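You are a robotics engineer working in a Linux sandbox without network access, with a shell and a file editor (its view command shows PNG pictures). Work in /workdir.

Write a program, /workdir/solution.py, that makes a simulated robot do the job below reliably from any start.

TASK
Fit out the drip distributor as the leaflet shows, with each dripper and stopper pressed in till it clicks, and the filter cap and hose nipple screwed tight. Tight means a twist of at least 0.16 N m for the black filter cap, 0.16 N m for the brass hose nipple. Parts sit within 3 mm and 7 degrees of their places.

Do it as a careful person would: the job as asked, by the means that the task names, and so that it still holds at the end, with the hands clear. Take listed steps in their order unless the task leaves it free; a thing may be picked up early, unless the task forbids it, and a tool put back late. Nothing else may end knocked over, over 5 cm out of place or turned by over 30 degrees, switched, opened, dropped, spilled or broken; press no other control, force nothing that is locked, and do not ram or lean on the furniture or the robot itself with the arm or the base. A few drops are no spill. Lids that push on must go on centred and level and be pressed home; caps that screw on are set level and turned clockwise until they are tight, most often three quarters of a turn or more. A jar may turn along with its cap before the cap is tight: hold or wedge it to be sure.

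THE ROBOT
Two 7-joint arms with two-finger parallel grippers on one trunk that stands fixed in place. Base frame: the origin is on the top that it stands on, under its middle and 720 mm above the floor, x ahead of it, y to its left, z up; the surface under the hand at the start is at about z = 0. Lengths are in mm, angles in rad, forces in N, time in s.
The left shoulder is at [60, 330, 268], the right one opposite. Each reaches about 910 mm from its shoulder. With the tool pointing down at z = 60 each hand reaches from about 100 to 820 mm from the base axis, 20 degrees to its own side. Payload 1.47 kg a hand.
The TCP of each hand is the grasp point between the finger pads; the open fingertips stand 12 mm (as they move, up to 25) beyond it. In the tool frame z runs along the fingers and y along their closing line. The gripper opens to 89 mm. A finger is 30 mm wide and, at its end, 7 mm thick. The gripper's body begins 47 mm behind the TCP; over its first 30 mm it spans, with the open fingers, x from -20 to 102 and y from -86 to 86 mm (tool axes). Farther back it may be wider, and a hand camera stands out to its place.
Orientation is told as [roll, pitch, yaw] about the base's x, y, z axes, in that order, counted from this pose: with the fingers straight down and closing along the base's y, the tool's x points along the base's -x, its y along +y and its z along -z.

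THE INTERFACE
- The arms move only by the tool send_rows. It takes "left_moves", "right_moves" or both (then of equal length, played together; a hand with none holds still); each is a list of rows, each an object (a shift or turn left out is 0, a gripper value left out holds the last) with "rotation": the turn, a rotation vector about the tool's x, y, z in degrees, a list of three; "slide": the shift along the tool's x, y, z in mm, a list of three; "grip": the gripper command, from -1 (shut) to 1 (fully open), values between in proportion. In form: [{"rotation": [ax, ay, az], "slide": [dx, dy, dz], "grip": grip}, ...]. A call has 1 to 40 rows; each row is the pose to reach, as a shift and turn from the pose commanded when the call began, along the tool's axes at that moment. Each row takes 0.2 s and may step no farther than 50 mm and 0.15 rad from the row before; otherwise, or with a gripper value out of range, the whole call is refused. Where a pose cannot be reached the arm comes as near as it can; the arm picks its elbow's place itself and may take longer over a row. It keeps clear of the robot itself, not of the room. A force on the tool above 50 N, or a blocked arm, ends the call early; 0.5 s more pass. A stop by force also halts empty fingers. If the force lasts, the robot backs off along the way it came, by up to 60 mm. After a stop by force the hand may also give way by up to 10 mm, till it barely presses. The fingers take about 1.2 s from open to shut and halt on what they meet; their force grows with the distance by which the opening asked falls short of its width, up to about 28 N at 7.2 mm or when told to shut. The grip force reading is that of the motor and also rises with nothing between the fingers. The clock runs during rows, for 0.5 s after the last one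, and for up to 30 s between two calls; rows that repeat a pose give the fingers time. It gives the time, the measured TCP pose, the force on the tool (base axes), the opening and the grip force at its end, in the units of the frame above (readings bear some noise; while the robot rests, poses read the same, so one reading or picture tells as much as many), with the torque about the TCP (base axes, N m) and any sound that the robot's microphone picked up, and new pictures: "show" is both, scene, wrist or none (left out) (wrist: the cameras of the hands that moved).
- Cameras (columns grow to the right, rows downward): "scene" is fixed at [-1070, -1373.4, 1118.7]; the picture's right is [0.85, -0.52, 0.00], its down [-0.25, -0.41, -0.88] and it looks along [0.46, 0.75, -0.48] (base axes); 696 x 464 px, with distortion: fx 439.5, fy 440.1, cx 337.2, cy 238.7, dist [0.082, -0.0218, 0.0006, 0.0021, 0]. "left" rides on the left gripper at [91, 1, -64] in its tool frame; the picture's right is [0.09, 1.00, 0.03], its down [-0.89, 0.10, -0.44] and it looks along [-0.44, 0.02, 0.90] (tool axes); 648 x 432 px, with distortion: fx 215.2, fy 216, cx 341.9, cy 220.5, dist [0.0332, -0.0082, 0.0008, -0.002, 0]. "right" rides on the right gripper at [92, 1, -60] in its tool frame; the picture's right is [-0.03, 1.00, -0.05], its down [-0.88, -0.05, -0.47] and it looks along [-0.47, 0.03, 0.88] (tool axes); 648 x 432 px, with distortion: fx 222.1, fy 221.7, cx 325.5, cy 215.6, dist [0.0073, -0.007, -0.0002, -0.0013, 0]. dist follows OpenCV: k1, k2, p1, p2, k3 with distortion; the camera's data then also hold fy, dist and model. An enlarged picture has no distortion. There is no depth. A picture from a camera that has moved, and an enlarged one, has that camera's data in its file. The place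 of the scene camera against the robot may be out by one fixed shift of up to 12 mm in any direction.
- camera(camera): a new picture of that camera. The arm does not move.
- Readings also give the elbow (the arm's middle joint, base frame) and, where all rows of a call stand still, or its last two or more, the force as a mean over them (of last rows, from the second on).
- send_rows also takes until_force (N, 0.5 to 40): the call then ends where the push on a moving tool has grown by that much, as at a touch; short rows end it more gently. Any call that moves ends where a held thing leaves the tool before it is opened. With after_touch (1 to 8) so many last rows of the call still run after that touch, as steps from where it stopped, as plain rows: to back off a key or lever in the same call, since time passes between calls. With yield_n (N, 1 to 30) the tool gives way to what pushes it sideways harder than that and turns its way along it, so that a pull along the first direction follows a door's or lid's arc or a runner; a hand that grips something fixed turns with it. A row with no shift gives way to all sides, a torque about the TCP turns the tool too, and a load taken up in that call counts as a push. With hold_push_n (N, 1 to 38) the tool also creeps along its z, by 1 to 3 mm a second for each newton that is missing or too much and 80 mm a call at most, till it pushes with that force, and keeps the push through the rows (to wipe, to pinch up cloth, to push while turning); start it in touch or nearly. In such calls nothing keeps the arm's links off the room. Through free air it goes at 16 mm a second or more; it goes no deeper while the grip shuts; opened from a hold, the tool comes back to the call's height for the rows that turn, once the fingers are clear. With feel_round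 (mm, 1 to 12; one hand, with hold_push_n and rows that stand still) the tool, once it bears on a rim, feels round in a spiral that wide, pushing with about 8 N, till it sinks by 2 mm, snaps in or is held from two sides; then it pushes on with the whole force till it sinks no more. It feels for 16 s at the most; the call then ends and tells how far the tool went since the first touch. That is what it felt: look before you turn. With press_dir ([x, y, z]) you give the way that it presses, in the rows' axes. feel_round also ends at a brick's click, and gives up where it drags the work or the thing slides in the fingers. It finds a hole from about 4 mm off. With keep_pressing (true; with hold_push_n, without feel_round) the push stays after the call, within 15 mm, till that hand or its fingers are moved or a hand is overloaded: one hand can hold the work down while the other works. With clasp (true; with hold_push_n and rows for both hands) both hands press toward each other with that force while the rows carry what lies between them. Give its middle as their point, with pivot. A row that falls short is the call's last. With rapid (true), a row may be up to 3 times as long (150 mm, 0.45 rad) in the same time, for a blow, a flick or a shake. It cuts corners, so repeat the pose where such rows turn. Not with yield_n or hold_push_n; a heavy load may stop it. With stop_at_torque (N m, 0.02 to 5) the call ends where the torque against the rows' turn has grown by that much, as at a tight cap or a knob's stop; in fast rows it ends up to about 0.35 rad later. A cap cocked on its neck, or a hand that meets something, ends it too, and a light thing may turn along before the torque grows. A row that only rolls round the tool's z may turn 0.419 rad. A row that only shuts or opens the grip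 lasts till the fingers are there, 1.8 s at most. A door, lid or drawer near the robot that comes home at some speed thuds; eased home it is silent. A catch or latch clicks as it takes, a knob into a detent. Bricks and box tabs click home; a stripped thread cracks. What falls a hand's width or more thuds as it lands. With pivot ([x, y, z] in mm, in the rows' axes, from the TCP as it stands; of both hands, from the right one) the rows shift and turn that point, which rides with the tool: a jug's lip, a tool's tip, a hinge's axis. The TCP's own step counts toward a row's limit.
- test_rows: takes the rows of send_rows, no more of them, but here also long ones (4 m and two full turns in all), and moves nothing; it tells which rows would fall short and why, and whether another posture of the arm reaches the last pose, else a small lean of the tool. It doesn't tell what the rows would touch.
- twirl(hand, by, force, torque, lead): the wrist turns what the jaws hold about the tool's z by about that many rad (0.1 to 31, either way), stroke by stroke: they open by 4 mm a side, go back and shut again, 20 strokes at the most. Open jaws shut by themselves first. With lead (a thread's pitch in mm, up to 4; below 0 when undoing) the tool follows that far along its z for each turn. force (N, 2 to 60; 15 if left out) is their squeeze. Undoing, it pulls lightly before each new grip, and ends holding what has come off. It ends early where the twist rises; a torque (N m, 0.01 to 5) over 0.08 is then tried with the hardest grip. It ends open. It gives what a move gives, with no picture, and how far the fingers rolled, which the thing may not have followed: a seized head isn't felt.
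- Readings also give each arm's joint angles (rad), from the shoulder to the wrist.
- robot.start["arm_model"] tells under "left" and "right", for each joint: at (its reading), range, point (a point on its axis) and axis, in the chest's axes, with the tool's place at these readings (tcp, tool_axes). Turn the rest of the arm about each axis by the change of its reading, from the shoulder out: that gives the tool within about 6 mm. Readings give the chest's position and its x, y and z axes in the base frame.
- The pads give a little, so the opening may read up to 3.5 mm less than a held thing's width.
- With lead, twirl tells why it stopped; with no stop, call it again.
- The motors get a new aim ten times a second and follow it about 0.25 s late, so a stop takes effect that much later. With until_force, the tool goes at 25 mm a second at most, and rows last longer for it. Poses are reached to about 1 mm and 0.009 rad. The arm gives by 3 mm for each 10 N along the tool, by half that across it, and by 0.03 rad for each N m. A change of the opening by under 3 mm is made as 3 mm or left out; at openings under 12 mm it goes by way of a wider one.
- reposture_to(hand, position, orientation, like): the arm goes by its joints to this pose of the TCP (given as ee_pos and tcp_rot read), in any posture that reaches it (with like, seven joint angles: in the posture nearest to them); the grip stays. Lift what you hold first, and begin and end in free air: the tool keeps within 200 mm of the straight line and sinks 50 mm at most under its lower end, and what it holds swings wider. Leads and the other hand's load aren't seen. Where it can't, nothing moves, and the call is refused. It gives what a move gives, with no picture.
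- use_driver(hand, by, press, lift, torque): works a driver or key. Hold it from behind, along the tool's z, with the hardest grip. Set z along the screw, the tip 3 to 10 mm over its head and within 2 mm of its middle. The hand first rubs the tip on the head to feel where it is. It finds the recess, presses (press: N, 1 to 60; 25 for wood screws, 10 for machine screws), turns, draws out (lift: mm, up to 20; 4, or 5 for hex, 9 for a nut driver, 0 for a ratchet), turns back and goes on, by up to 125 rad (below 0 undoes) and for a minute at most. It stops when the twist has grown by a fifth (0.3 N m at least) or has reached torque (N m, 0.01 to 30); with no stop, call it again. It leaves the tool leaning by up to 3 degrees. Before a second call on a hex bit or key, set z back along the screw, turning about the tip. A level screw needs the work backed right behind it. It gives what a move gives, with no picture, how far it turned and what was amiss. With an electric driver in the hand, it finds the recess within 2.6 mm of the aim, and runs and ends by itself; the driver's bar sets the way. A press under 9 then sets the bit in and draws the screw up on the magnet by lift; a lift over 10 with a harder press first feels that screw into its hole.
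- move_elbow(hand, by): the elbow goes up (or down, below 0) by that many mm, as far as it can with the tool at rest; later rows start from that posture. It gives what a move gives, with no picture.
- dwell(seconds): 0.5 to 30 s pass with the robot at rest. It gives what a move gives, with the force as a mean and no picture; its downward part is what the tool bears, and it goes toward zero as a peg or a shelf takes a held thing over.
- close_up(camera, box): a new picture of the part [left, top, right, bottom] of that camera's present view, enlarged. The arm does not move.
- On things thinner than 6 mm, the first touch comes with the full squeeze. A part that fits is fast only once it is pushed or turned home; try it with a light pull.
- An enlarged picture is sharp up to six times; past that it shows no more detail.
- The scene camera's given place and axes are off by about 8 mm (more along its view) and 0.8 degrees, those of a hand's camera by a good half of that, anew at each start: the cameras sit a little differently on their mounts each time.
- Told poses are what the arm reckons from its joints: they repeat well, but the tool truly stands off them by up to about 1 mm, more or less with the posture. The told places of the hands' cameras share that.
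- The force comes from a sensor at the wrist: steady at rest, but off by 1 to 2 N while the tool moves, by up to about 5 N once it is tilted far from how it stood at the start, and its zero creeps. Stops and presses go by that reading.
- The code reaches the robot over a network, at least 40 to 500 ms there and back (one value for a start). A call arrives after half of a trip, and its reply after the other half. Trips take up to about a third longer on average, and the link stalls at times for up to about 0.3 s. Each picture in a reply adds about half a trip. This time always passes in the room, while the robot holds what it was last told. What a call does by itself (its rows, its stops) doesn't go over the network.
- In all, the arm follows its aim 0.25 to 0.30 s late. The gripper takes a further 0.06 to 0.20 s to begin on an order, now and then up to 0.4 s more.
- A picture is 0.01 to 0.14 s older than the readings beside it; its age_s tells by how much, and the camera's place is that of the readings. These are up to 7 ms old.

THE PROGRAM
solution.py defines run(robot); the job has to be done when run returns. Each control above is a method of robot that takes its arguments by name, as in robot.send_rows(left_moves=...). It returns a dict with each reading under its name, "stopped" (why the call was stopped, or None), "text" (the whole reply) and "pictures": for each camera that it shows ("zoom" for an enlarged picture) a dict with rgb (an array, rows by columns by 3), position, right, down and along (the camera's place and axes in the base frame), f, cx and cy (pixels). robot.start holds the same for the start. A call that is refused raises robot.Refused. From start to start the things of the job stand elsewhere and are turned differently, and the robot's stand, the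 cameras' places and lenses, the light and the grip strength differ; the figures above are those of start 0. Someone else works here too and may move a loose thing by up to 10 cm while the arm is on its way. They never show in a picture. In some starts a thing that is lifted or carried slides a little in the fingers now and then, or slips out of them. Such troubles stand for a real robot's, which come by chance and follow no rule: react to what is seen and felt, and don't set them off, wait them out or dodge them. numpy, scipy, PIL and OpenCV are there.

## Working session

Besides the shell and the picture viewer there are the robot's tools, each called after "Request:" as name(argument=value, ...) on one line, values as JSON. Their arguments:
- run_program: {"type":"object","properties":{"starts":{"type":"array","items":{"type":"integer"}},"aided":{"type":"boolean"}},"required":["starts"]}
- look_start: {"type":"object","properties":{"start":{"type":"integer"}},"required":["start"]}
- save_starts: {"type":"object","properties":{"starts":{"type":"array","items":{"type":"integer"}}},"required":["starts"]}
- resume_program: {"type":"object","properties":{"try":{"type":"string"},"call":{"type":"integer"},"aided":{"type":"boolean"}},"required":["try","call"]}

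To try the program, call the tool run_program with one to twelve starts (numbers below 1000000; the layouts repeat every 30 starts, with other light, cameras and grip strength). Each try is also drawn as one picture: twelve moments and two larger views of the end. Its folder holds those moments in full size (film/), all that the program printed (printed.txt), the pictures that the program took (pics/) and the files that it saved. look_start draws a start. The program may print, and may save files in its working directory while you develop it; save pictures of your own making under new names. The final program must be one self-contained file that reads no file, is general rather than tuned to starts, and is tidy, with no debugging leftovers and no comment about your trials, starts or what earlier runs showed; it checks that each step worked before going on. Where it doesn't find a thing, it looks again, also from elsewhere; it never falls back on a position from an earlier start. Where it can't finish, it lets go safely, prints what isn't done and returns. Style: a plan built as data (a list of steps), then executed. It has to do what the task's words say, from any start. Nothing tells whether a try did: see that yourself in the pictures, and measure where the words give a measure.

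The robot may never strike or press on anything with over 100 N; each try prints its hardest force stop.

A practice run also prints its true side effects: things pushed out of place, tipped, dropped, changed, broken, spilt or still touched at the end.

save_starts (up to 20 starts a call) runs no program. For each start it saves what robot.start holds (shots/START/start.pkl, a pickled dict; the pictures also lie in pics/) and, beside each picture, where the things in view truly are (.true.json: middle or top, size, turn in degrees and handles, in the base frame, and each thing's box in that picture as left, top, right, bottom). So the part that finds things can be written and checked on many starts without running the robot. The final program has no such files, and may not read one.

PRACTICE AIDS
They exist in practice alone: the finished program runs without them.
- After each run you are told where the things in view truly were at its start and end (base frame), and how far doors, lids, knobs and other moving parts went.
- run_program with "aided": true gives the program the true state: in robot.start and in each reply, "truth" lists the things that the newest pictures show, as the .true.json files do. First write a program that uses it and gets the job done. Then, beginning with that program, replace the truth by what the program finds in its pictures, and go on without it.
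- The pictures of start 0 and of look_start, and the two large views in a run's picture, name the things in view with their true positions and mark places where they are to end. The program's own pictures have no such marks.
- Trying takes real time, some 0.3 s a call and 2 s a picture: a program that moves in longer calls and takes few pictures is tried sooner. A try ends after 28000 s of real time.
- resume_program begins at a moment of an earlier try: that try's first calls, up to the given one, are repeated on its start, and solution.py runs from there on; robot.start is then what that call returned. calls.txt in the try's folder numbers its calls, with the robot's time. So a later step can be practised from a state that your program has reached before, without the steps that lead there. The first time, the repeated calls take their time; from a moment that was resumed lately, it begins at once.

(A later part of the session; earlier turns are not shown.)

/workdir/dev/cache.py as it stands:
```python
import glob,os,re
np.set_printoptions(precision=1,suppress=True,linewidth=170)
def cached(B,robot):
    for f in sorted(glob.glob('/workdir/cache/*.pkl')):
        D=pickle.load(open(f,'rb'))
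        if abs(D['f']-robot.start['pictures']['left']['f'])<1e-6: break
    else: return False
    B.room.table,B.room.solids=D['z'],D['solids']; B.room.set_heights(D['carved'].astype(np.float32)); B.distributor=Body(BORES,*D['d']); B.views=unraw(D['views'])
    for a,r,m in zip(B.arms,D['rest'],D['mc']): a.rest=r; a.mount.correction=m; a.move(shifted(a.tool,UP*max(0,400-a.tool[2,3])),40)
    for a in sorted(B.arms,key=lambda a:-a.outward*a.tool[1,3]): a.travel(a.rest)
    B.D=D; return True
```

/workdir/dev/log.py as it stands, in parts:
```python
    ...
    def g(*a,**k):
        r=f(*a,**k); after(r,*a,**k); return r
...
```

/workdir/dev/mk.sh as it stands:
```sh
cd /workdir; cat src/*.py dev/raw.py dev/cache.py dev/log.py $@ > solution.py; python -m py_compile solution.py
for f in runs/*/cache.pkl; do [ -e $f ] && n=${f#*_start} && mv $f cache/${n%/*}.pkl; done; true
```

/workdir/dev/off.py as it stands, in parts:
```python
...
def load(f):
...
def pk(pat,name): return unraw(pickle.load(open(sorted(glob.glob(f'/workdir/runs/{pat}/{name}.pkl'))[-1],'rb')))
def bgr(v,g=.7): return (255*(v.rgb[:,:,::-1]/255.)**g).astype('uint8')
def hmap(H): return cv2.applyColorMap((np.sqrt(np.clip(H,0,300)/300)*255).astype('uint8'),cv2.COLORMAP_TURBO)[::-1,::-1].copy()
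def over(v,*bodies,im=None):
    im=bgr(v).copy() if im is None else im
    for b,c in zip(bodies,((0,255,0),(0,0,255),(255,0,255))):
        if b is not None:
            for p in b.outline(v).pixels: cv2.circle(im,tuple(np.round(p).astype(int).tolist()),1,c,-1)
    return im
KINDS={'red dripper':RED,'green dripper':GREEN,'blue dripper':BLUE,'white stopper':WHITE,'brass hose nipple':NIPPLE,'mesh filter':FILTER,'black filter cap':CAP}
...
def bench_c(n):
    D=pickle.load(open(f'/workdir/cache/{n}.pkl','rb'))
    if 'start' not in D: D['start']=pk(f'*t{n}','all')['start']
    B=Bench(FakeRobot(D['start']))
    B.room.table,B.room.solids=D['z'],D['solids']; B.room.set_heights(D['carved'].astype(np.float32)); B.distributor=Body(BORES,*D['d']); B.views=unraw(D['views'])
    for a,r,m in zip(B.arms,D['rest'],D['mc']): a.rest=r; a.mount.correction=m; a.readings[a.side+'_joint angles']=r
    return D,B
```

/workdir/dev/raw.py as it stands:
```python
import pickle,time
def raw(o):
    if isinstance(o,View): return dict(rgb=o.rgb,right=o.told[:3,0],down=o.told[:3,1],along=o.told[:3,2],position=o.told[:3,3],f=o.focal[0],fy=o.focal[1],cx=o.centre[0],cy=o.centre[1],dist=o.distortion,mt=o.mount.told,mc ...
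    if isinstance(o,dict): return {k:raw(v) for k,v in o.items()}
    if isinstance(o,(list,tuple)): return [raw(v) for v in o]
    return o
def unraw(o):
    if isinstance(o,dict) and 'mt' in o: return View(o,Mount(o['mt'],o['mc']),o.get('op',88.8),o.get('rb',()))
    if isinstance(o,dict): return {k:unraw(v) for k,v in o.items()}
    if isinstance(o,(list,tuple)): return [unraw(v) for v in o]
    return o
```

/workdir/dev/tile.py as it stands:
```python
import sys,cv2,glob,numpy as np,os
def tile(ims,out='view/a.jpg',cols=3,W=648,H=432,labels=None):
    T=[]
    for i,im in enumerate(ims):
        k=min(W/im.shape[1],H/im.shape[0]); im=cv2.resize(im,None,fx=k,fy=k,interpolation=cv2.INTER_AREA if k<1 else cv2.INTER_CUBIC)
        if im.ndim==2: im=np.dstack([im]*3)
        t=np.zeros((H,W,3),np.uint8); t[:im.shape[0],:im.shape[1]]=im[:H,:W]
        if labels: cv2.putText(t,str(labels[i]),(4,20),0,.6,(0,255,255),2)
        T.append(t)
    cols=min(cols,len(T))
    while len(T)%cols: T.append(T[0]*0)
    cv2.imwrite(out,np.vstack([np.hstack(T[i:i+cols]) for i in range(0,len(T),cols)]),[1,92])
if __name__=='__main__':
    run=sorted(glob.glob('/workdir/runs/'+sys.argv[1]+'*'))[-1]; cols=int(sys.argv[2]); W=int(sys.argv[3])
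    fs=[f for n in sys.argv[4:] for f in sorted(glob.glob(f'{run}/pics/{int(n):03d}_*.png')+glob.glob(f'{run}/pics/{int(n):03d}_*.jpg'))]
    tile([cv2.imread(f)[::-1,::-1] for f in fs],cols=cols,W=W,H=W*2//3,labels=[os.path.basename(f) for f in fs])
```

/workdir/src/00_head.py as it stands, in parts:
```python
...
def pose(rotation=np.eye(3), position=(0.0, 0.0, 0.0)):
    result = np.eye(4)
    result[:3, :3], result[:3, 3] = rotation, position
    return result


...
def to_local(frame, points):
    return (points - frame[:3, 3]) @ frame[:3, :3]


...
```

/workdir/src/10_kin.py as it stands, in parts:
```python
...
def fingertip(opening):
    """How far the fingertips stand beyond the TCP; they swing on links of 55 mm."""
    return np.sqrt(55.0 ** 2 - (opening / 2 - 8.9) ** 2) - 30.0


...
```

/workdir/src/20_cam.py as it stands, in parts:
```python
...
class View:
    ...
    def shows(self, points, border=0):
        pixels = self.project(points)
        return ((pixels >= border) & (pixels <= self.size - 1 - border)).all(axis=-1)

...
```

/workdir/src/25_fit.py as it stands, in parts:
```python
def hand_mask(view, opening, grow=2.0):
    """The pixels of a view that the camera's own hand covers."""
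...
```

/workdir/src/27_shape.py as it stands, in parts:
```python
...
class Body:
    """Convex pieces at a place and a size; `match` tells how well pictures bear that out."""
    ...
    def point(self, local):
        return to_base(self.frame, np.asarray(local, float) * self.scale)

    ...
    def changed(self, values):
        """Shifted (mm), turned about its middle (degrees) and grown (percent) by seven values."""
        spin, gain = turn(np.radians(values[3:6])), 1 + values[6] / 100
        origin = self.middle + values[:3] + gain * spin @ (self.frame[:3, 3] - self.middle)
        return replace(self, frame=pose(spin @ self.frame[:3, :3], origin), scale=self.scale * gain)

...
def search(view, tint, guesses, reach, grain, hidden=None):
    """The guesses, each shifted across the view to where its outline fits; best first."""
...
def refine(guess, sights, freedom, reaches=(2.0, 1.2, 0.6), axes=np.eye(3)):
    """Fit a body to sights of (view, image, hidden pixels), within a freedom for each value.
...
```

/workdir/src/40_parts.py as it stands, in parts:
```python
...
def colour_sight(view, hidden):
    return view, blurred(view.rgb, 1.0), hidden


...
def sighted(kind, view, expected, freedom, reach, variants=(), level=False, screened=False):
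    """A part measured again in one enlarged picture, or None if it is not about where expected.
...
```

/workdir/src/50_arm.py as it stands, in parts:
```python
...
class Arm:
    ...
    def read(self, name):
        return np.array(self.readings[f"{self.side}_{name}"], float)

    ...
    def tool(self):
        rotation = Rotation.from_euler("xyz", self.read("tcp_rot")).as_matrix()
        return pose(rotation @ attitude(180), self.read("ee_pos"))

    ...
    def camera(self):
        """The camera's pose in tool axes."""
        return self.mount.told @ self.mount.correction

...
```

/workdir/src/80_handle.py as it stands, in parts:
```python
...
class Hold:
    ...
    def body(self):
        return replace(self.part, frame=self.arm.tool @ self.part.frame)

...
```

View /workdir/view/a.jpg

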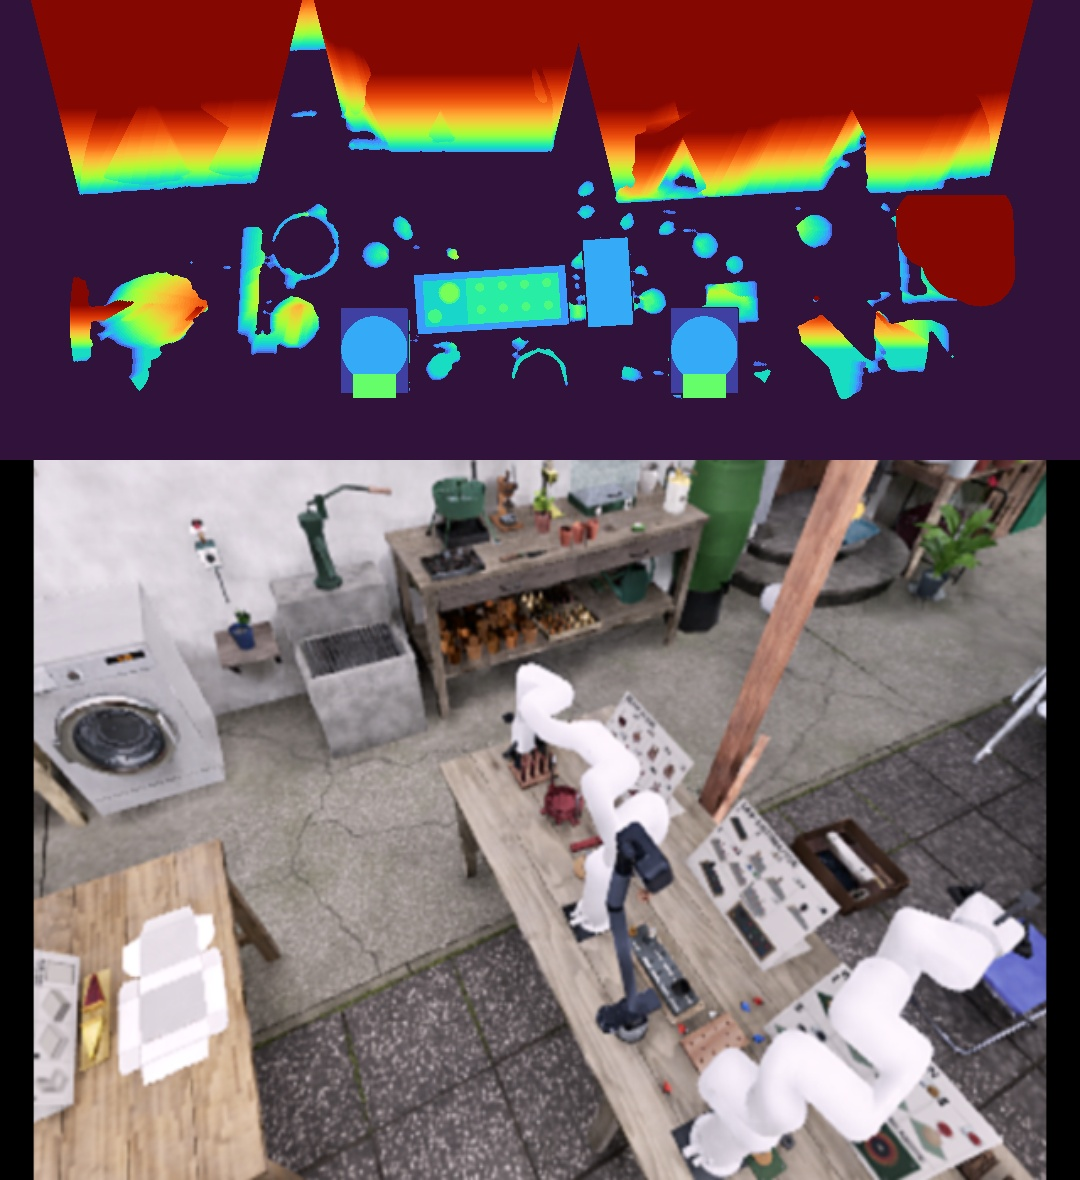

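```bash
cd /workdir && ls runs/039_start37/pics | awk 'NR>=1' | grep -c . ; ls runs/039_start37/pics | head -8; cat > /tmp/a.py <<'E'
exec(open('/workdir/dev/off.py').read())
D,B=bench_c(37); R=B.room
p=np.array([200,-600,200.])
V=[v for v in B.views if v.shows(p,20)]
print(len(V),[v.pose[:3,3] for v in V])
ims=[bgr(v) for v in V[:3]]+[cv2.imread(sorted(glob.glob('runs/039_start37/film/*'))[8]),D['start']['pictures']['scene']['rgb'][:,:,::-1].copy()]
Z=pk('039_start37','k037_id')[1]; print([ (z.pose[:3,3],z.tool[:3,3]) for z in Z])
Z=pk('039_start37','k038_id')[1]; print([ (z.pose[:3,3],z.tool[:3,3]) for z in Z])
tile(ims,'view/a.jpg',cols=3,W=640,H=427)
E
python /tmp/a.py
```

```text
604
000_left.json
000_left.png
000_right.json
000_right.png
000_scene.json
000_scene.png
015_left.json
015_left.png
4 [array([ 323.97, -336.97,  477.19]), array([ 321.16, -501.31,  477.21]), array([ 400.08, -385.57,  399.46]), array([ 120.44, -285.35,  399.51])]
[(array([ 129.05, -716.76,  335.64]), array([ 164.49, -663.39,  257.13])), (array([ 107.84, -633.75,  336.43]), array([ 161.08, -669.15,  257.81]))]
[(array([ 393.69, -532.22,  256.52]), array([ 365.46, -475.09,  177.72])), (array([ 373.49, -449.62,  336.52]), array([ 345.26, -392.46,  257.75]))]
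```

View /workdir/view/a.jpg

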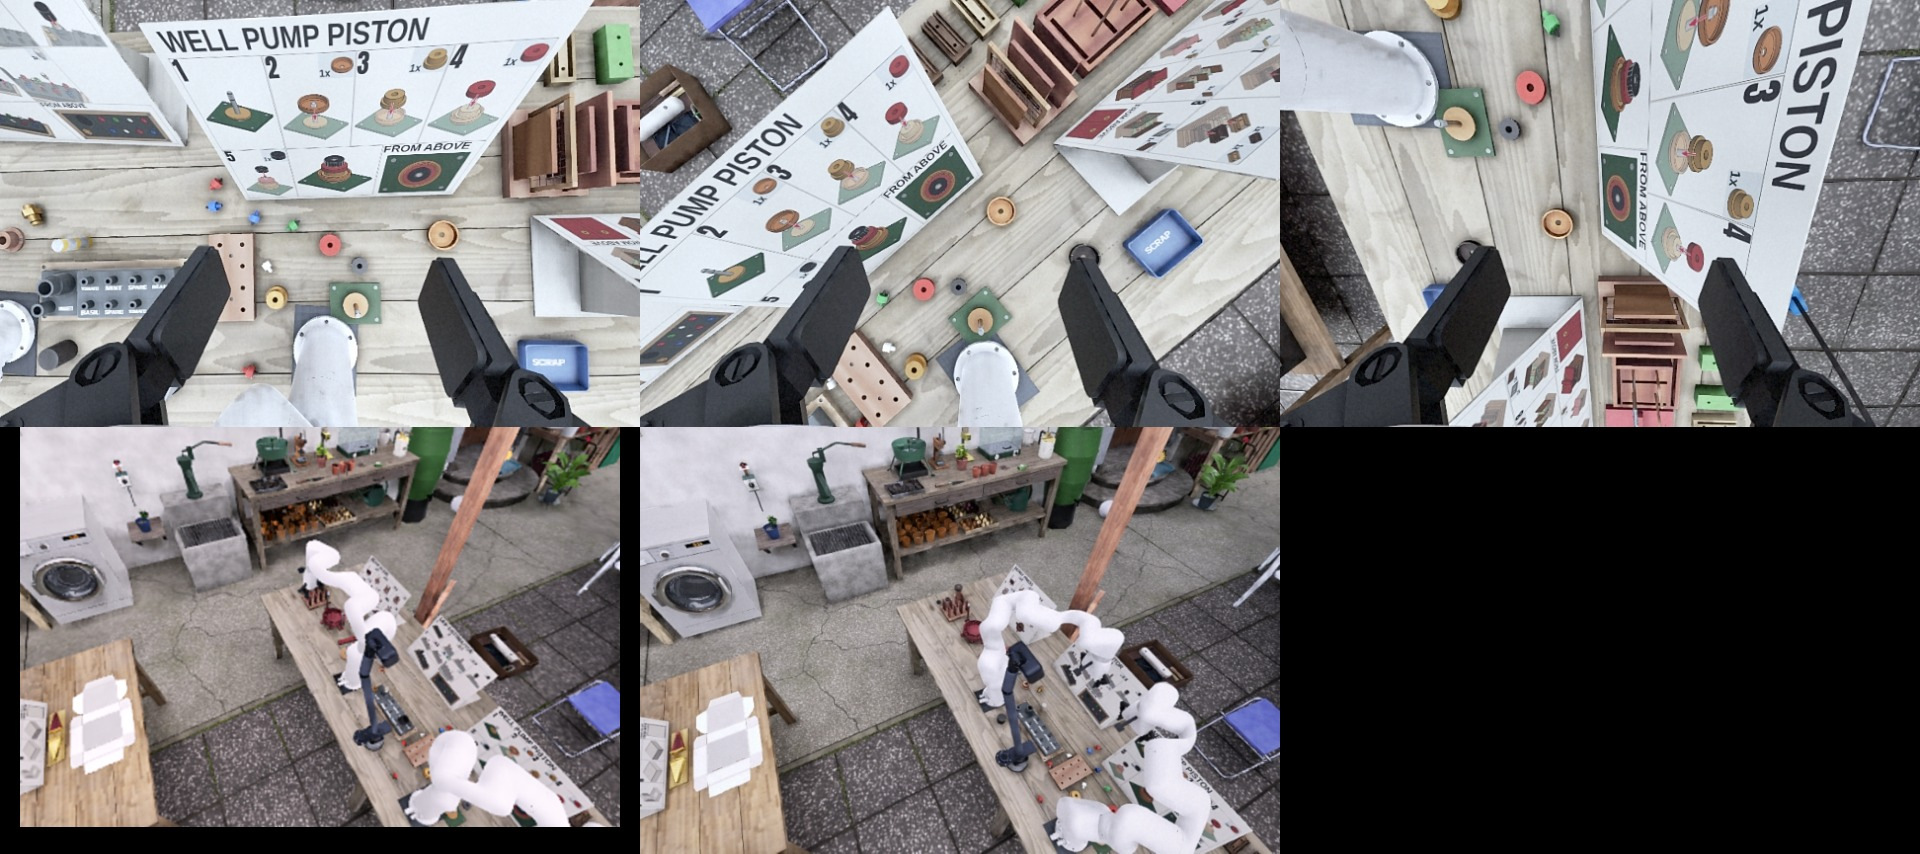

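```bash
cd /workdir && ls shots | tr '\n' ' '; ls shots/0 shots/0/pics; cat > /tmp/a.py <<'E'
import json,glob,numpy as np
for n in range(30):
    T={}
    for f in glob.glob(f'shots/{n}/**/*.true.json',recursive=True):
        d=json.load(open(f))
        for t in (d if isinstance(d,list) else d.get('things',[])): T[(t['name'],tuple(np.round(t.get('centre',t.get('top',[0,0,0])))))]=t
    if not T: continue
    P=np.array([c for (nm,c) in T if any(w in nm for w in('dripper','stopper','nipple','filter'))])
    L=[(nm[:6],[int(v) for v in c[:2]],int(t['yaw'])) for (nm,c),t in T.items() if 'leaflet' in nm]
    print(n,len(P),P[:,:2].min(0),P[:,:2].max(0),L)
E
python /tmp/a.py
```

```text
0 1 10 1003 1004 1005 1006 1007 1008 1009 1010 1011 1012 11 12 13 14 15 16 17 18 19 2 20 21 22 23 24 25 26 27 28 29 3 30 31 37 39 4 46 5 55 6 60 67 7 8 9 90 97 shots/0:
pics
start.pkl

shots/0/pics:
000_left.json
000_left.png
000_left.true.json
000_right.json
000_right.png
000_right.true.json
000_scene.json
000_scene.png
000_scene.true.json
0 11 [  62. -726.] [ 463. -143.] []
1 11 [130. 107.] [491. 804.] [('pump p', [527, -41], -97)]
2 10 [ 57. 165.] [504. 587.] [('pump p', [519, -93], -92), ('drip d', [624, 508], -86)]
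3 8 [27. 53.] [376. 612.] [('drip d', [559, 468], -79), ('pump p', [521, -52], -85)]
4 9 [10. 14.] [453. 586.] [('drip d', [599, 310], -86), ('pump p', [495, -132], -92)]
5 10 [37. 82.] [439. 523.] [('pump p', [528, -16], -83), ('drip d', [480, 548], -78)]
6 10 [ 112. -614.] [401. -32.] [('drip d', [588, -88], -79)]
7 11 [  10. -254.] [380. 273.] [('drip d', [548, 181], -90), ('pump p', [458, -355], -86)]
8 10 [  91. -615.] [377. -97.] [('drip d', [589, -118], -90)]
9 11 [ -21. -608.] [345.  66.] [('drip d', [592, -254], -78)]
10 8 [133.  51.] [487. 684.] [('pump p', [500, -90], -97), ('drip d', [648, 443], -113)]
11 9 [ 69. 119.] [475. 551.] [('pump p', [520, -25], -94), ('drip d', [638, 494], -90)]
12 11 [  64. -701.] [ 432. -112.] [('drip d', [576, -233], -102)]
13 11 [ 134. -510.] [485. -12.] [('drip d', [626, -128], -79), ('pump p', [603, -614], -83)]
14 11 [  66. -554.] [438.  64.] [('drip d', [579, -148], -90)]
15 11 [  31. -699.] [434. -98.] [('drip d', [600, -280], -85)]
16 11 [  2. 100.] [442. 736.] [('drip d', [551, 503], -99), ('pump p', [532, -7], -86)]
17 11 [  56. -603.] [ 451. -108.] [('drip d', [630, -194], -90)]
18 10 [93. 39.] [512. 612.] [('pump p', [517, -52], -89), ('drip d', [582, 465], -80)]
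19 10 [143. 114.] [495. 698.] [('pump p', [529, -24], -93), ('drip d', [672, 438], -97)]
20 10 [111. -59.] [467. 446.] [('pump p', [500, -168], -94), ('drip d', [654, 277], -97)]
21 11 [  44. -602.] [416. -50.] [('drip d', [554, -215], -83)]
22 11 [62. 63.] [502. 624.] [('pump p', [525, -69], -89), ('drip d', [641, 460], -84)]
23 11 [  19. -707.] [ 395. -108.] []
24 10 [35. 34.] [384. 567.] [('pump p', [512, -46], -84)]
25 9 [ 3. 92.] [456. 774.] [('pump p', [489, -29], -92), ('drip d', [597, 482], -91)]
26 11 [ 136. -695.] [ 500. -126.] [('drip d', [572, -216], -88)]
27 9 [72. 99.] [442. 556.] [('pump p', [510, -149], -97), ('drip d', [614, 305], -93)]
28 11 [  53. -587.] [462.  25.] [('drip d', [611, -99], -87)]
29 11 [ 101. -549.] [450.  26.] [('drip d', [607, -209], -96)]
```

```bash
cd /workdir && sh dev/mk.sh; cat > /tmp/a.py <<'E'
exec(open('/workdir/dev/off.py').read())
ims=[];L=[]
for f in sorted(glob.glob('cache/*.pkl')):
    n=int(f[6:-4]); D,B=bench_c(n); R=B.room
    ims.append(hmap(np.maximum(R.solid[::2,::2],R.loose))[100:]); L.append(str(n))
tile(ims,'view/a.jpg',cols=3,W=600,H=200,labels=L)
E
python /tmp/a.py
```

```text
(no output)
```

View /workdir/view/a.jpg

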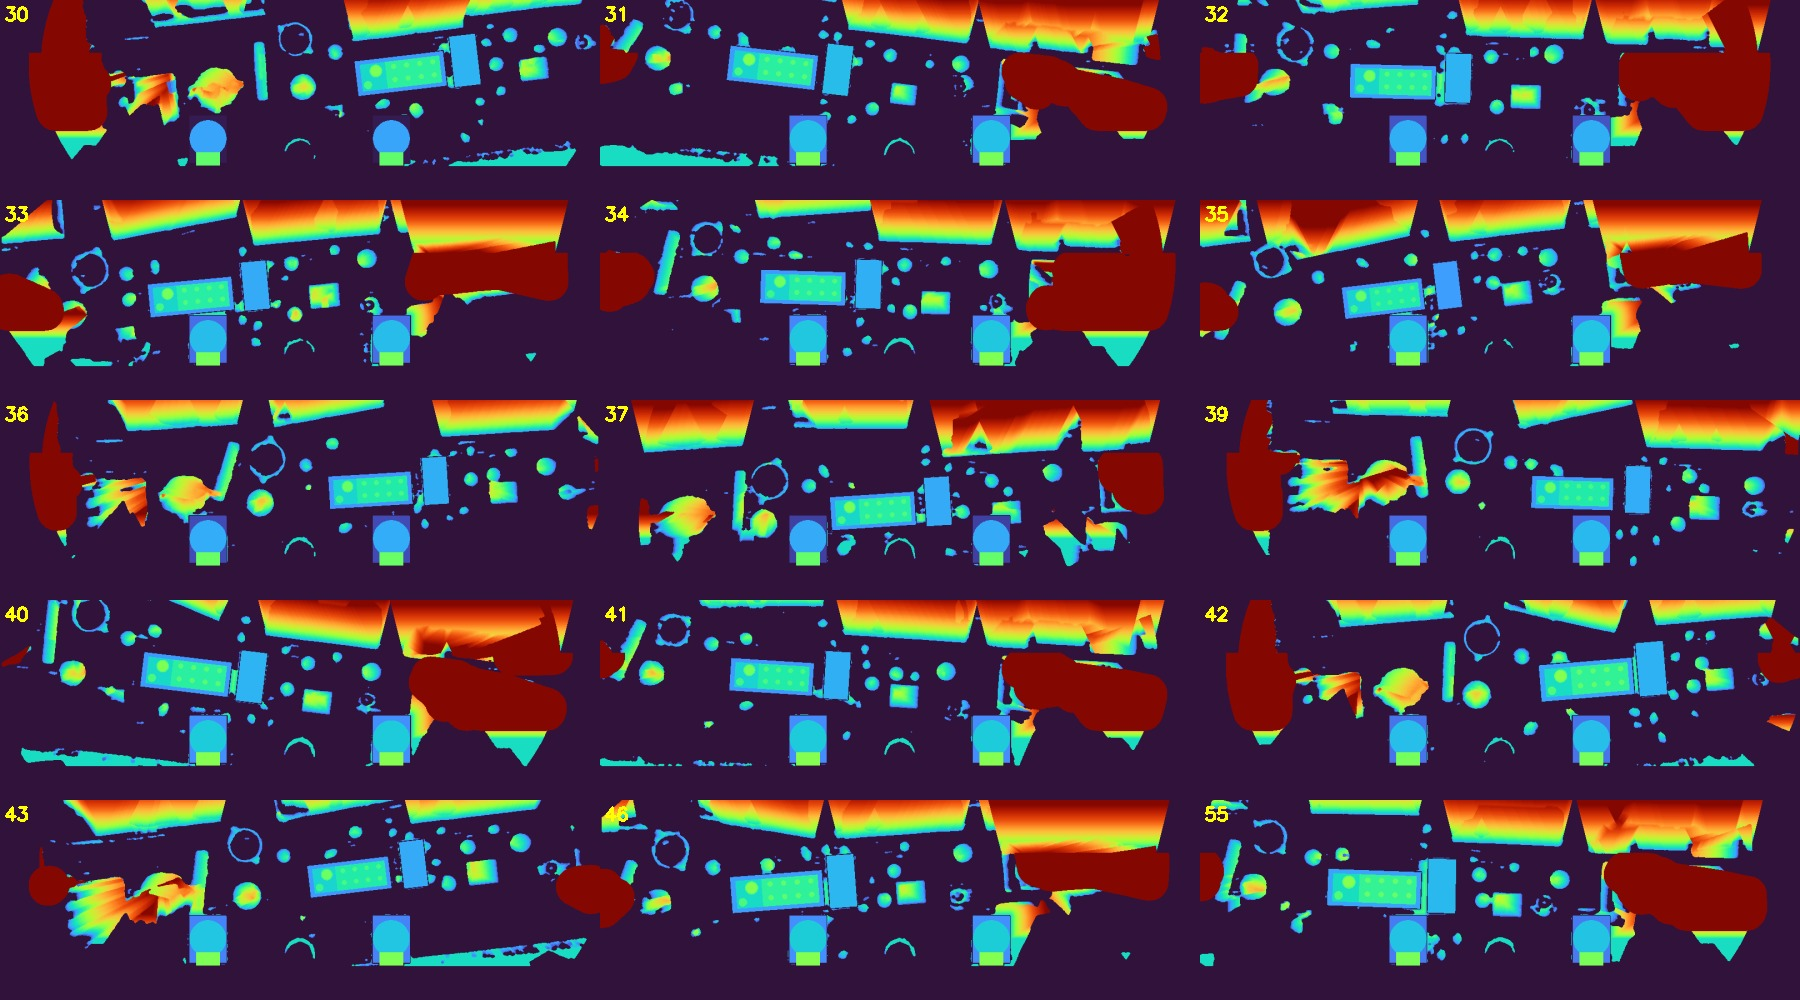

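```bash
cd /workdir && cat > solution.py <<'E'
import cv2
def run(robot):
    s=robot.start
    print(s['right_ee_pos'],s['right_tcp_rot'],s['right_joint angles'],s['stopped'])
    for c in('right','scene'): cv2.imwrite(c+'_x.png',robot.camera(camera=c)['pictures'][c]['rgb'][:,:,::-1])
E
```

```text
(no output)
```

Request:
resume_program(try="039_start37", call=612)

```text
start 37: the program ran to its end; ended at 896 s after 2 calls; force stops 1, the hardest at 70 N; side effects: none; picture: runs/040_start37/film.png
truly, at the start (base frame, mm): mesh filter middle [249.0, 170.0, 25.0], turned -21.0 degrees; red dripper middle [380.0, -94.0, 8.0], turned 45.0 degrees; green dripper middle [303.0, -255.0, 9.0], turned 126.0 degrees; white stopper middle [234.0, -75.0, 7.0], turned -15.0 degrees; red dripper middle [130.0, -77.0, 9.0], turned 97.0 degrees; blue dripper middle [314.0, -175.0, 9.0], turned -20.0 degrees; white stopper middle [215.0, -207.0, 7.0], turned 150.0 degrees; red dripper middle [10.0, -183.0, 9.0], turned 76.0 degrees; blue dripper middle [334.0, -92.0, 9.0], turned -80.0 degrees; black filter cap middle [28.0, 197.0, 17.0], turned 35.0 degrees; brass hose nipple middle [302.0, 273.0, 11.0], turned -60.0 degrees; drip distributor leaflet middle [548.0, 181.0, 129.0], turned -90.0 degrees; pump piston leaflet middle [458.0, -355.0, 129.0], turned -86.0 degrees; red valve disc middle [266.0, -331.0, 4.0], turned -58.0 degrees; brass spreader middle [155.0, -228.0, 9.0], turned -119.0 degrees; black piston nut middle [228.0, -391.0, 6.0], turned -100.0 degrees
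truly, at the end (base frame, mm): mesh filter middle [172.0, 179.0, 53.0], turned -19.0 degrees; red dripper middle [380.0, -94.0, 8.0], turned 45.0 degrees; green dripper middle [303.0, -255.0, 9.0], turned 126.0 degrees; white stopper middle [234.0, -75.0, 7.0], turned -15.0 degrees; red dripper middle [130.0, -77.0, 9.0], turned 97.0 degrees; blue dripper middle [314.0, -175.0, 9.0], turned -20.0 degrees; white stopper middle [215.0, -207.0, 7.0], turned 150.0 degrees; red dripper middle [10.0, -183.0, 9.0], turned 76.0 degrees; blue dripper middle [334.0, -92.0, 9.0], turned -80.0 degrees; black filter cap middle [165.0, 2.0, 62.0], turned 131.0 degrees; brass hose nipple middle [125.0, 209.0, 56.0], turned -28.0 degrees; split leather middle [124.0, -623.0, 5.0], turned -131.0 degrees; new leather middle [296.0, -551.0, 5.0], turned -129.0 degrees; short wall middle [456.0, -670.0, 50.0], turned -176.0 degrees; wire guard middle [458.0, -698.0, 50.0], turned -176.0 degrees; black piston nut middle [228.0, -391.0, 6.0], turned -100.0 degrees
[178.7, -657.6, 216.8] [0.0, 0.262, -0.173] [-1.068, -0.272, -0.021, 2.34, -0.225, 1.243, 2.316] stopped (right hand): the force on the tool passed its limit at 70 N (the readings are from after the stop); the commanded pose is now the measured one
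```

```bash
cd /workdir && cat > /tmp/a.py <<'E'
exec(open('/workdir/dev/off.py').read())
fs=sorted(glob.glob('runs/039_start37/pics/60[0-9]_right.png'))
D,B=bench_c(37)
tile([cv2.imread(f) for f in ['runs/040_start37/right_x.png',*fs]],'view/a.jpg',cols=3,W=640,H=427)
E
python /tmp/a.py
```

```text
(no output)
```

View /workdir/view/a.jpg

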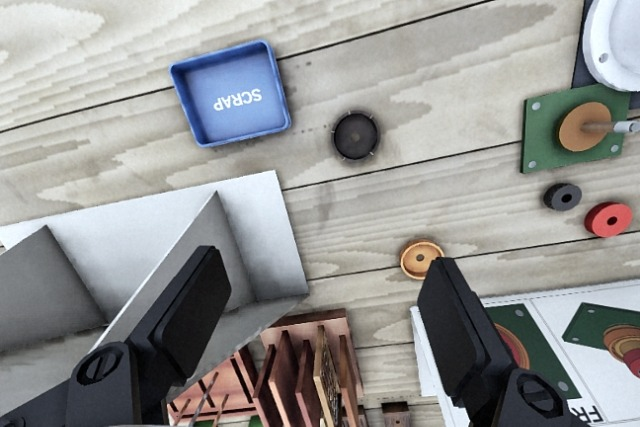

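```bash
cd /workdir && cat dev/sub.py && grep -c 'passage' src/70_grasp.py; cat > dev/t19.py <<'E'
exec(open('/workdir/dev/off.py').read())
K={k.name:k for k in KINDS.values()}
ims=[]
for n in (16,17,19):
    name,v,(fr,sc),ax=pk('039_start37',f'k{n:03d}_hand'); k=K[name]; body=Body(k.pieces,fr,sc); tool=v.tool
    print('part in tool',to_local(tool,body.point([[0,0,k.head],[0,0,k.foot]])),fingertip(v.opening))
    hidden = hand_mask(v, v.opening, 1.2) & ~hand_mask(v, v.opening, -1.2)
    P=[(d,p) for d in range(0,25,3) for p in range(-56,57,8)]
    G=[search(v,k.tint,[body.changed(np.array([0,0,-d,*(tool[:3,1]*p),0]))],14,.6,hidden)[0] for d,p in P]
    o=np.argsort([-g.match for g in G])[:5]
    F=[refine(G[i],[colour_sight(v,hidden)],(1,1,1,2,2,2,0)) for i in o]
    print([(P[i],round(G[i].match,2),round(f.match,2)) for i,f in zip(o,F)],to_local(tool,F[0].point([[0,0,k.head],[0,0,k.foot]])))
    ims.append(over(v,F[0],body))
tile(ims,'view/a.jpg',cols=3,W=480,H=320)
E
python dev/t19.py
```

```text
def sub(f,a,b,c=1):
    f='/workdir/src/'+f if not f.startswith('dev') else '/workdir/'+f
    import glob
    f=glob.glob(f+'*')[0]
    s=open(f).read(); assert a in s,(f,a); open(f,'w').write(s.replace(a,b,c))
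def cut(f,a,b,new):
    import glob
    f=glob.glob('/workdir/src/'+f+'*')[0]; s=open(f).read(); i=s.index(a); j=s.index(b,i+1) if b else len(s)
    open(f,'w').write(s[:i]+new+s[j:])
2
part in tool [[  6.19  -0.39   4.13]
 [-22.46  -0.53  27.99]] 23.708262865224007
[((24, 8), 0.91, np.float64(0.92)), ((21, 0), 0.9, np.float64(0.96)), ((21, -8), 0.9, np.float64(0.96)), ((24, 0), 0.89, np.float64(0.96)), ((18, -8), 0.89, np.float64(0.96))] [[ -8.89   0.26  16.27]
 [-34.52   0.    43.35]]
part in tool [[  4.34  -0.99   3.37]
 [-18.39  -0.77  32.92]] 23.708262865224007
[((21, 32), 0.77, np.float64(0.88)), ((18, 24), 0.75, np.float64(0.9)), ((18, 40), 0.75, np.float64(0.86)), ((18, 32), 0.75, np.float64(0.88)), ((21, 40), 0.74, np.float64(0.87))] [[-12.64   0.5   15.82]
 [-18.54  -0.76  52.61]]
part in tool [[  5.23  -1.06   4.32]
 [-17.5   -0.8   33.87]] 23.708262865224007
[((18, 40), 0.74, np.float64(0.83)), ((15, 24), 0.73, np.float64(0.85)), ((15, 16), 0.73, np.float64(0.78)), ((18, 32), 0.73, np.float64(0.84)), ((18, 24), 0.72, np.float64(0.84))] [[-13.16   0.89  14.07]
 [-18.21  -0.76  50.97]]
```

View /workdir/view/a.jpg

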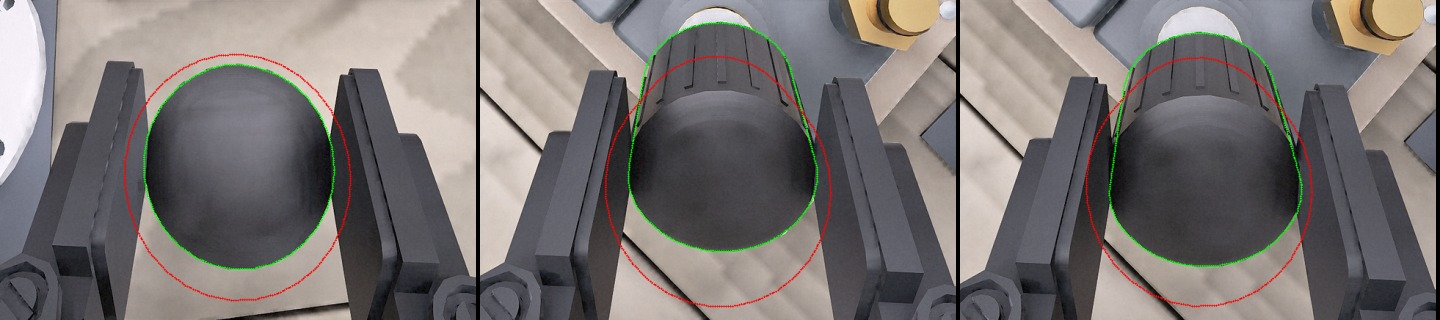

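```bash
cd /workdir && cat > dev/t19.py <<'E'
exec(open('/workdir/dev/off.py').read())
K={k.name:k for k in KINDS.values()}
ims=[];L=[];M=[]
t0=time.time()
for f in sorted(glob.glob('runs/03[09]*/k*_hand.pkl')):
    name,v,(fr,sc),ax=unraw(pickle.load(open(f,'rb'))); k=K[name]; body=Body(k.pieces,fr,sc); tool=v.tool
    def var(d,p): return body.changed(np.array([0,0,-d,*(tool[:3,1]*p),0]))
    a=sighted(k,v,body,(1.2, 0.5, 0.15, 0.4, 3, 0.4, 0), 9,[var(0,p) for p in range(-21,22,6)])
    ma=a.match if a else .55; M.append(ma)
    if ma>.85: continue
    hidden = hand_mask(v, v.opening, 1.2) & ~hand_mask(v, v.opening, -1.2)
    G=search(v,k.tint,[var(d,p) for d in np.linspace(.15,.75,5)*(k.waist[1]-k.waist[0]) for p in range(-40,41,10)],9,.6,hidden)
    b=sighted(k,v,G[0],(1.2, 0.5, 0.8, 0.4, 3, 0.4, 0),3,G[1:3])
    mb=b.match if b else 0
    if mb>ma+.03:
        print(f[5:],name,round(ma,2),round(mb,2),(b.middle-body.middle),round(np.degrees(np.cross(body.axis,b.axis))@tool[:3,1]),a and (a.middle-body.middle))
        ims.append(over(v,b,a,body)); L.append(f[5:-9])
print(len(M),np.percentile(M,[2,10,25,50]),time.time()-t0)
tile(ims[:24],'view/a.jpg',cols=6,W=320,H=213,labels=L[:24])
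E
python dev/t19.py
```

```text
030_start30/k028_hand.pkl red dripper 0.77 0.85 [-1.75  2.45  0.16] -1 [-0.39  0.18  0.76]
030_start30/k033_hand.pkl red dripper 0.68 0.9 [-0.69  0.87 -1.88] -1 [ 0.12 -0.11 -0.46]
030_start31/k013_hand.pkl filter cap 0.55 0.74 [ 1.88  0.55 -2.02] 1 None
030_start31/k014_hand.pkl filter cap 0.55 0.72 [ 0.9  -1.93 -2.36] 0 None
030_start31/k025_hand.pkl red dripper 0.83 0.95 [-1.23  1.47 -4.07] -11 [-0.18  0.04  0.13]
030_start31/k059_hand.pkl blue dripper 0.84 1.0 [-0.1   3.72 -5.13] 16 [-0.3   0.29  0.06]
030_start31/k068_hand.pkl green dripper 0.84 0.98 [-2.17 -0.47 -4.72] -9 [-0.19 -0.22  0.04]
030_start31/k086_hand.pkl white stopper 0.82 0.9 [-0.21  0.99 -0.92] -2 [-0.2  -0.14 -0.6 ]
030_start33/k010_hand.pkl hose nipple 0.71 0.86 [ 0.42  0.01 -1.72] 0 [ 0.51 -0.34 -0.24]
030_start33/k011_hand.pkl hose nipple 0.74 0.91 [-1.23 -1.11  0.18] 0 [-0.2  -0.04  0.54]
030_start33/k069_hand.pkl blue dripper 0.82 0.89 [-1.93  0.07  0.53] 0 [-0.48 -0.04  0.9 ]
030_start35/k021_hand.pkl red dripper 0.75 0.84 [ 1.1   1.99 -1.12] 13 [0.07 0.45 0.19]
030_start36/k063_hand.pkl blue dripper 0.81 0.86 [-2.03 -0.25 -0.2 ] 1 [ 0.02 -0.19  0.38]
030_start46/k003_hand.pkl hose nipple 0.82 0.89 [0.24 0.15 1.05] 0 [-0.09  0.06  0.36]
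030_start46/k056_hand.pkl red dripper 0.82 0.91 [-3.28  0.38 -3.48] 22 [ 0.03  0.21 -0.05]
030_start55/k009_hand.pkl mesh filter 0.83 0.96 [-2.25 -0.59 -1.04] 4 [ 0.12 -0.51 -0.23]
030_start55/k010_hand.pkl mesh filter 0.77 0.88 [-2.44 -0.73 -0.43] 6 [-0.45 -0.05  0.19]
030_start55/k016_hand.pkl filter cap 0.59 0.63 [-2.17 -7.31 -5.19] 5 [ 0.65  1.01 -1.91]
030_start55/k039_hand.pkl red dripper 0.7 0.91 [-3.19  0.02 -0.89] 0 [-0.64 -1.66 -0.27]
030_start55/k046_hand.pkl blue dripper 0.82 0.88 [ 1.27  1.45 -2.51] 22 [ 0.52 -0.18 -0.  ]
030_start55/k047_hand.pkl blue dripper 0.84 0.94 [ 1.89 -1.07 -6.31] 35 [-0.12  0.22 -0.09]
030_start55/k061_hand.pkl green dripper 0.82 0.88 [-1.7  -1.03  0.56] -6 [-0.04 -0.58  0.44]
039_start30/k005_hand.pkl hose nipple 0.55 0.89 [ 0.56  0.03 -2.85] 0 None
039_start30/k006_hand.pkl hose nipple 0.55 0.88 [-2.45 -0.62  0.03] 0 None
039_start30/k015_hand.pkl filter cap 0.55 0.64 [-0.87  2.55 -1.74] 5 None
039_start30/k023_hand.pkl red dripper 0.81 1.0 [ 0.44 -0.42 -2.89] 0 [-0.2  -0.33 -0.35]
039_start30/k024_hand.pkl red dripper 0.74 0.85 [-1.8   3.59 -0.44] -1 [0.08 0.47 0.33]
039_start30/k029_hand.pkl red dripper 0.55 0.88 [-1.23  1.55 -2.38] -1 None
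039_start30/k053_hand.pkl blue dripper 0.81 0.96 [ 0.46 -0.24 -2.51] 0 [-0.11 -0.54 -0.22]
039_start30/k062_hand.pkl blue dripper 0.83 0.87 [-1.96 -0.47 -0.45] -1 [-0.37 -0.35  0.3 ]
039_start30/k072_hand.pkl green dripper 0.77 0.89 [ 0.73  0.21 -2.41] 1 [ 0.2  -0.09 -0.1 ]
039_start30/k073_hand.pkl green dripper 0.63 0.9 [ 1.44  1.92 -0.12] 0 [-0.07  0.31 -0.04]
039_start30/k089_hand.pkl white stopper 0.72 0.85 [-0.15  2.34 -0.36] -1 [-0.06  0.1  -0.02]
039_start37/k016_hand.pkl filter cap 0.73 0.96 [  0.44  -0.85 -20.09] 1 [ 2.05  0.48 -0.11]
039_start37/k017_hand.pkl filter cap 0.62 0.77 [ -2.58  -1.65 -17.97] 28 [-0.72 -1.12 -0.36]
039_start37/k019_hand.pkl filter cap 0.68 0.76 [ -1.67  -0.52 -14.63] 21 [-0.5 -0.9 -0.3]
039_start39/k007_hand.pkl hose nipple 0.84 0.89 [ 0.07 -1.23  0.38] 0 [ 0.28 -0.4   0.28]
039_start39/k025_hand.pkl red dripper 0.84 0.88 [-1.97  0.66 -2.51] 0 [ 0.2   0.69 -2.06]
039_start40/k006_hand.pkl hose nipple 0.76 0.9 [ 0.12 -0.35 -1.25] 0 [ 0.29 -0.47  0.04]
039_start40/k007_hand.pkl hose nipple 0.81 0.91 [-1.13  0.19 -0.7 ] 0 [-0.37 -0.25 -0.55]
039_start40/k021_hand.pkl red dripper 0.84 0.98 [-2.2  -0.33 -1.16] -3 [-0.55 -0.6   0.31]
039_start40/k034_hand.pkl red dripper 0.76 0.82 [-1.84  0.33 -1.64] 1 [-0.38 -0.64 -1.34]
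039_start40/k061_hand.pkl green dripper 0.85 0.91 [-0.15 -1.48 -1.02] -2 [ 0.06 -0.31  0.01]
039_start40/k065_hand.pkl green dripper 0.77 0.87 [-0.78  1.23 -1.63] 0 [-0.39 -0.97 -1.62]
039_start40/k084_hand.pkl white stopper 0.63 0.75 [-6.5  -5.47  0.85] 4 [-0.05 -0.39 -0.16]
039_start41/k004_hand.pkl hose nipple 0.8 0.94 [ 0.36 -0.1  -1.97] 0 [ 0.44  0.54 -0.48]
039_start41/k007_hand.pkl hose nipple 0.71 0.93 [ 0.16  0.5  -1.49] -1 [ 0.38  0.49 -0.22]
039_start41/k017_hand.pkl filter cap 0.69 0.72 [-0.1  -0.13 -1.12] -2 [ 0.32  0.06 -0.73]
039_start41/k022_hand.pkl red dripper 0.83 0.98 [ 0.77 -1.82 -1.73] -1 [ 0.66 -0.18 -0.24]
039_start41/k043_hand.pkl red dripper 0.83 0.86 [-0.36 -0.96 -2.06] 1 [-0.57 -0.49  0.21]
039_start41/k044_hand.pkl red dripper 0.8 0.92 [-2.34 -0.18 -1.12] 0 [-0.06 -0.3  -0.71]
039_start41/k058_hand.pkl blue dripper 0.73 0.95 [-0.18 -1.2  -1.88] -1 [-0.07  0.35 -0.52]
039_start42/k006_hand.pkl hose nipple 0.81 0.88 [ 0.48 -0.03 -1.16] -1 [ 0.43  0.05 -0.42]
039_start42/k059_hand.pkl green dripper 0.84 0.93 [-1.25 -0.82 -0.18] -1 [ 0.1   0.06 -0.31]
039_start43/k025_hand.pkl red dripper 0.81 0.91 [-2.97 -0.64  0.09] 0 [-0.27 -0.52  0.7 ]
039_start43/k039_hand.pkl red dripper 0.83 0.98 [-0.3   0.8  -2.23] -3 [-0.21 -0.14 -0.23]
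375 [0.59 0.72 0.82 0.89] 77.49345707893372
```

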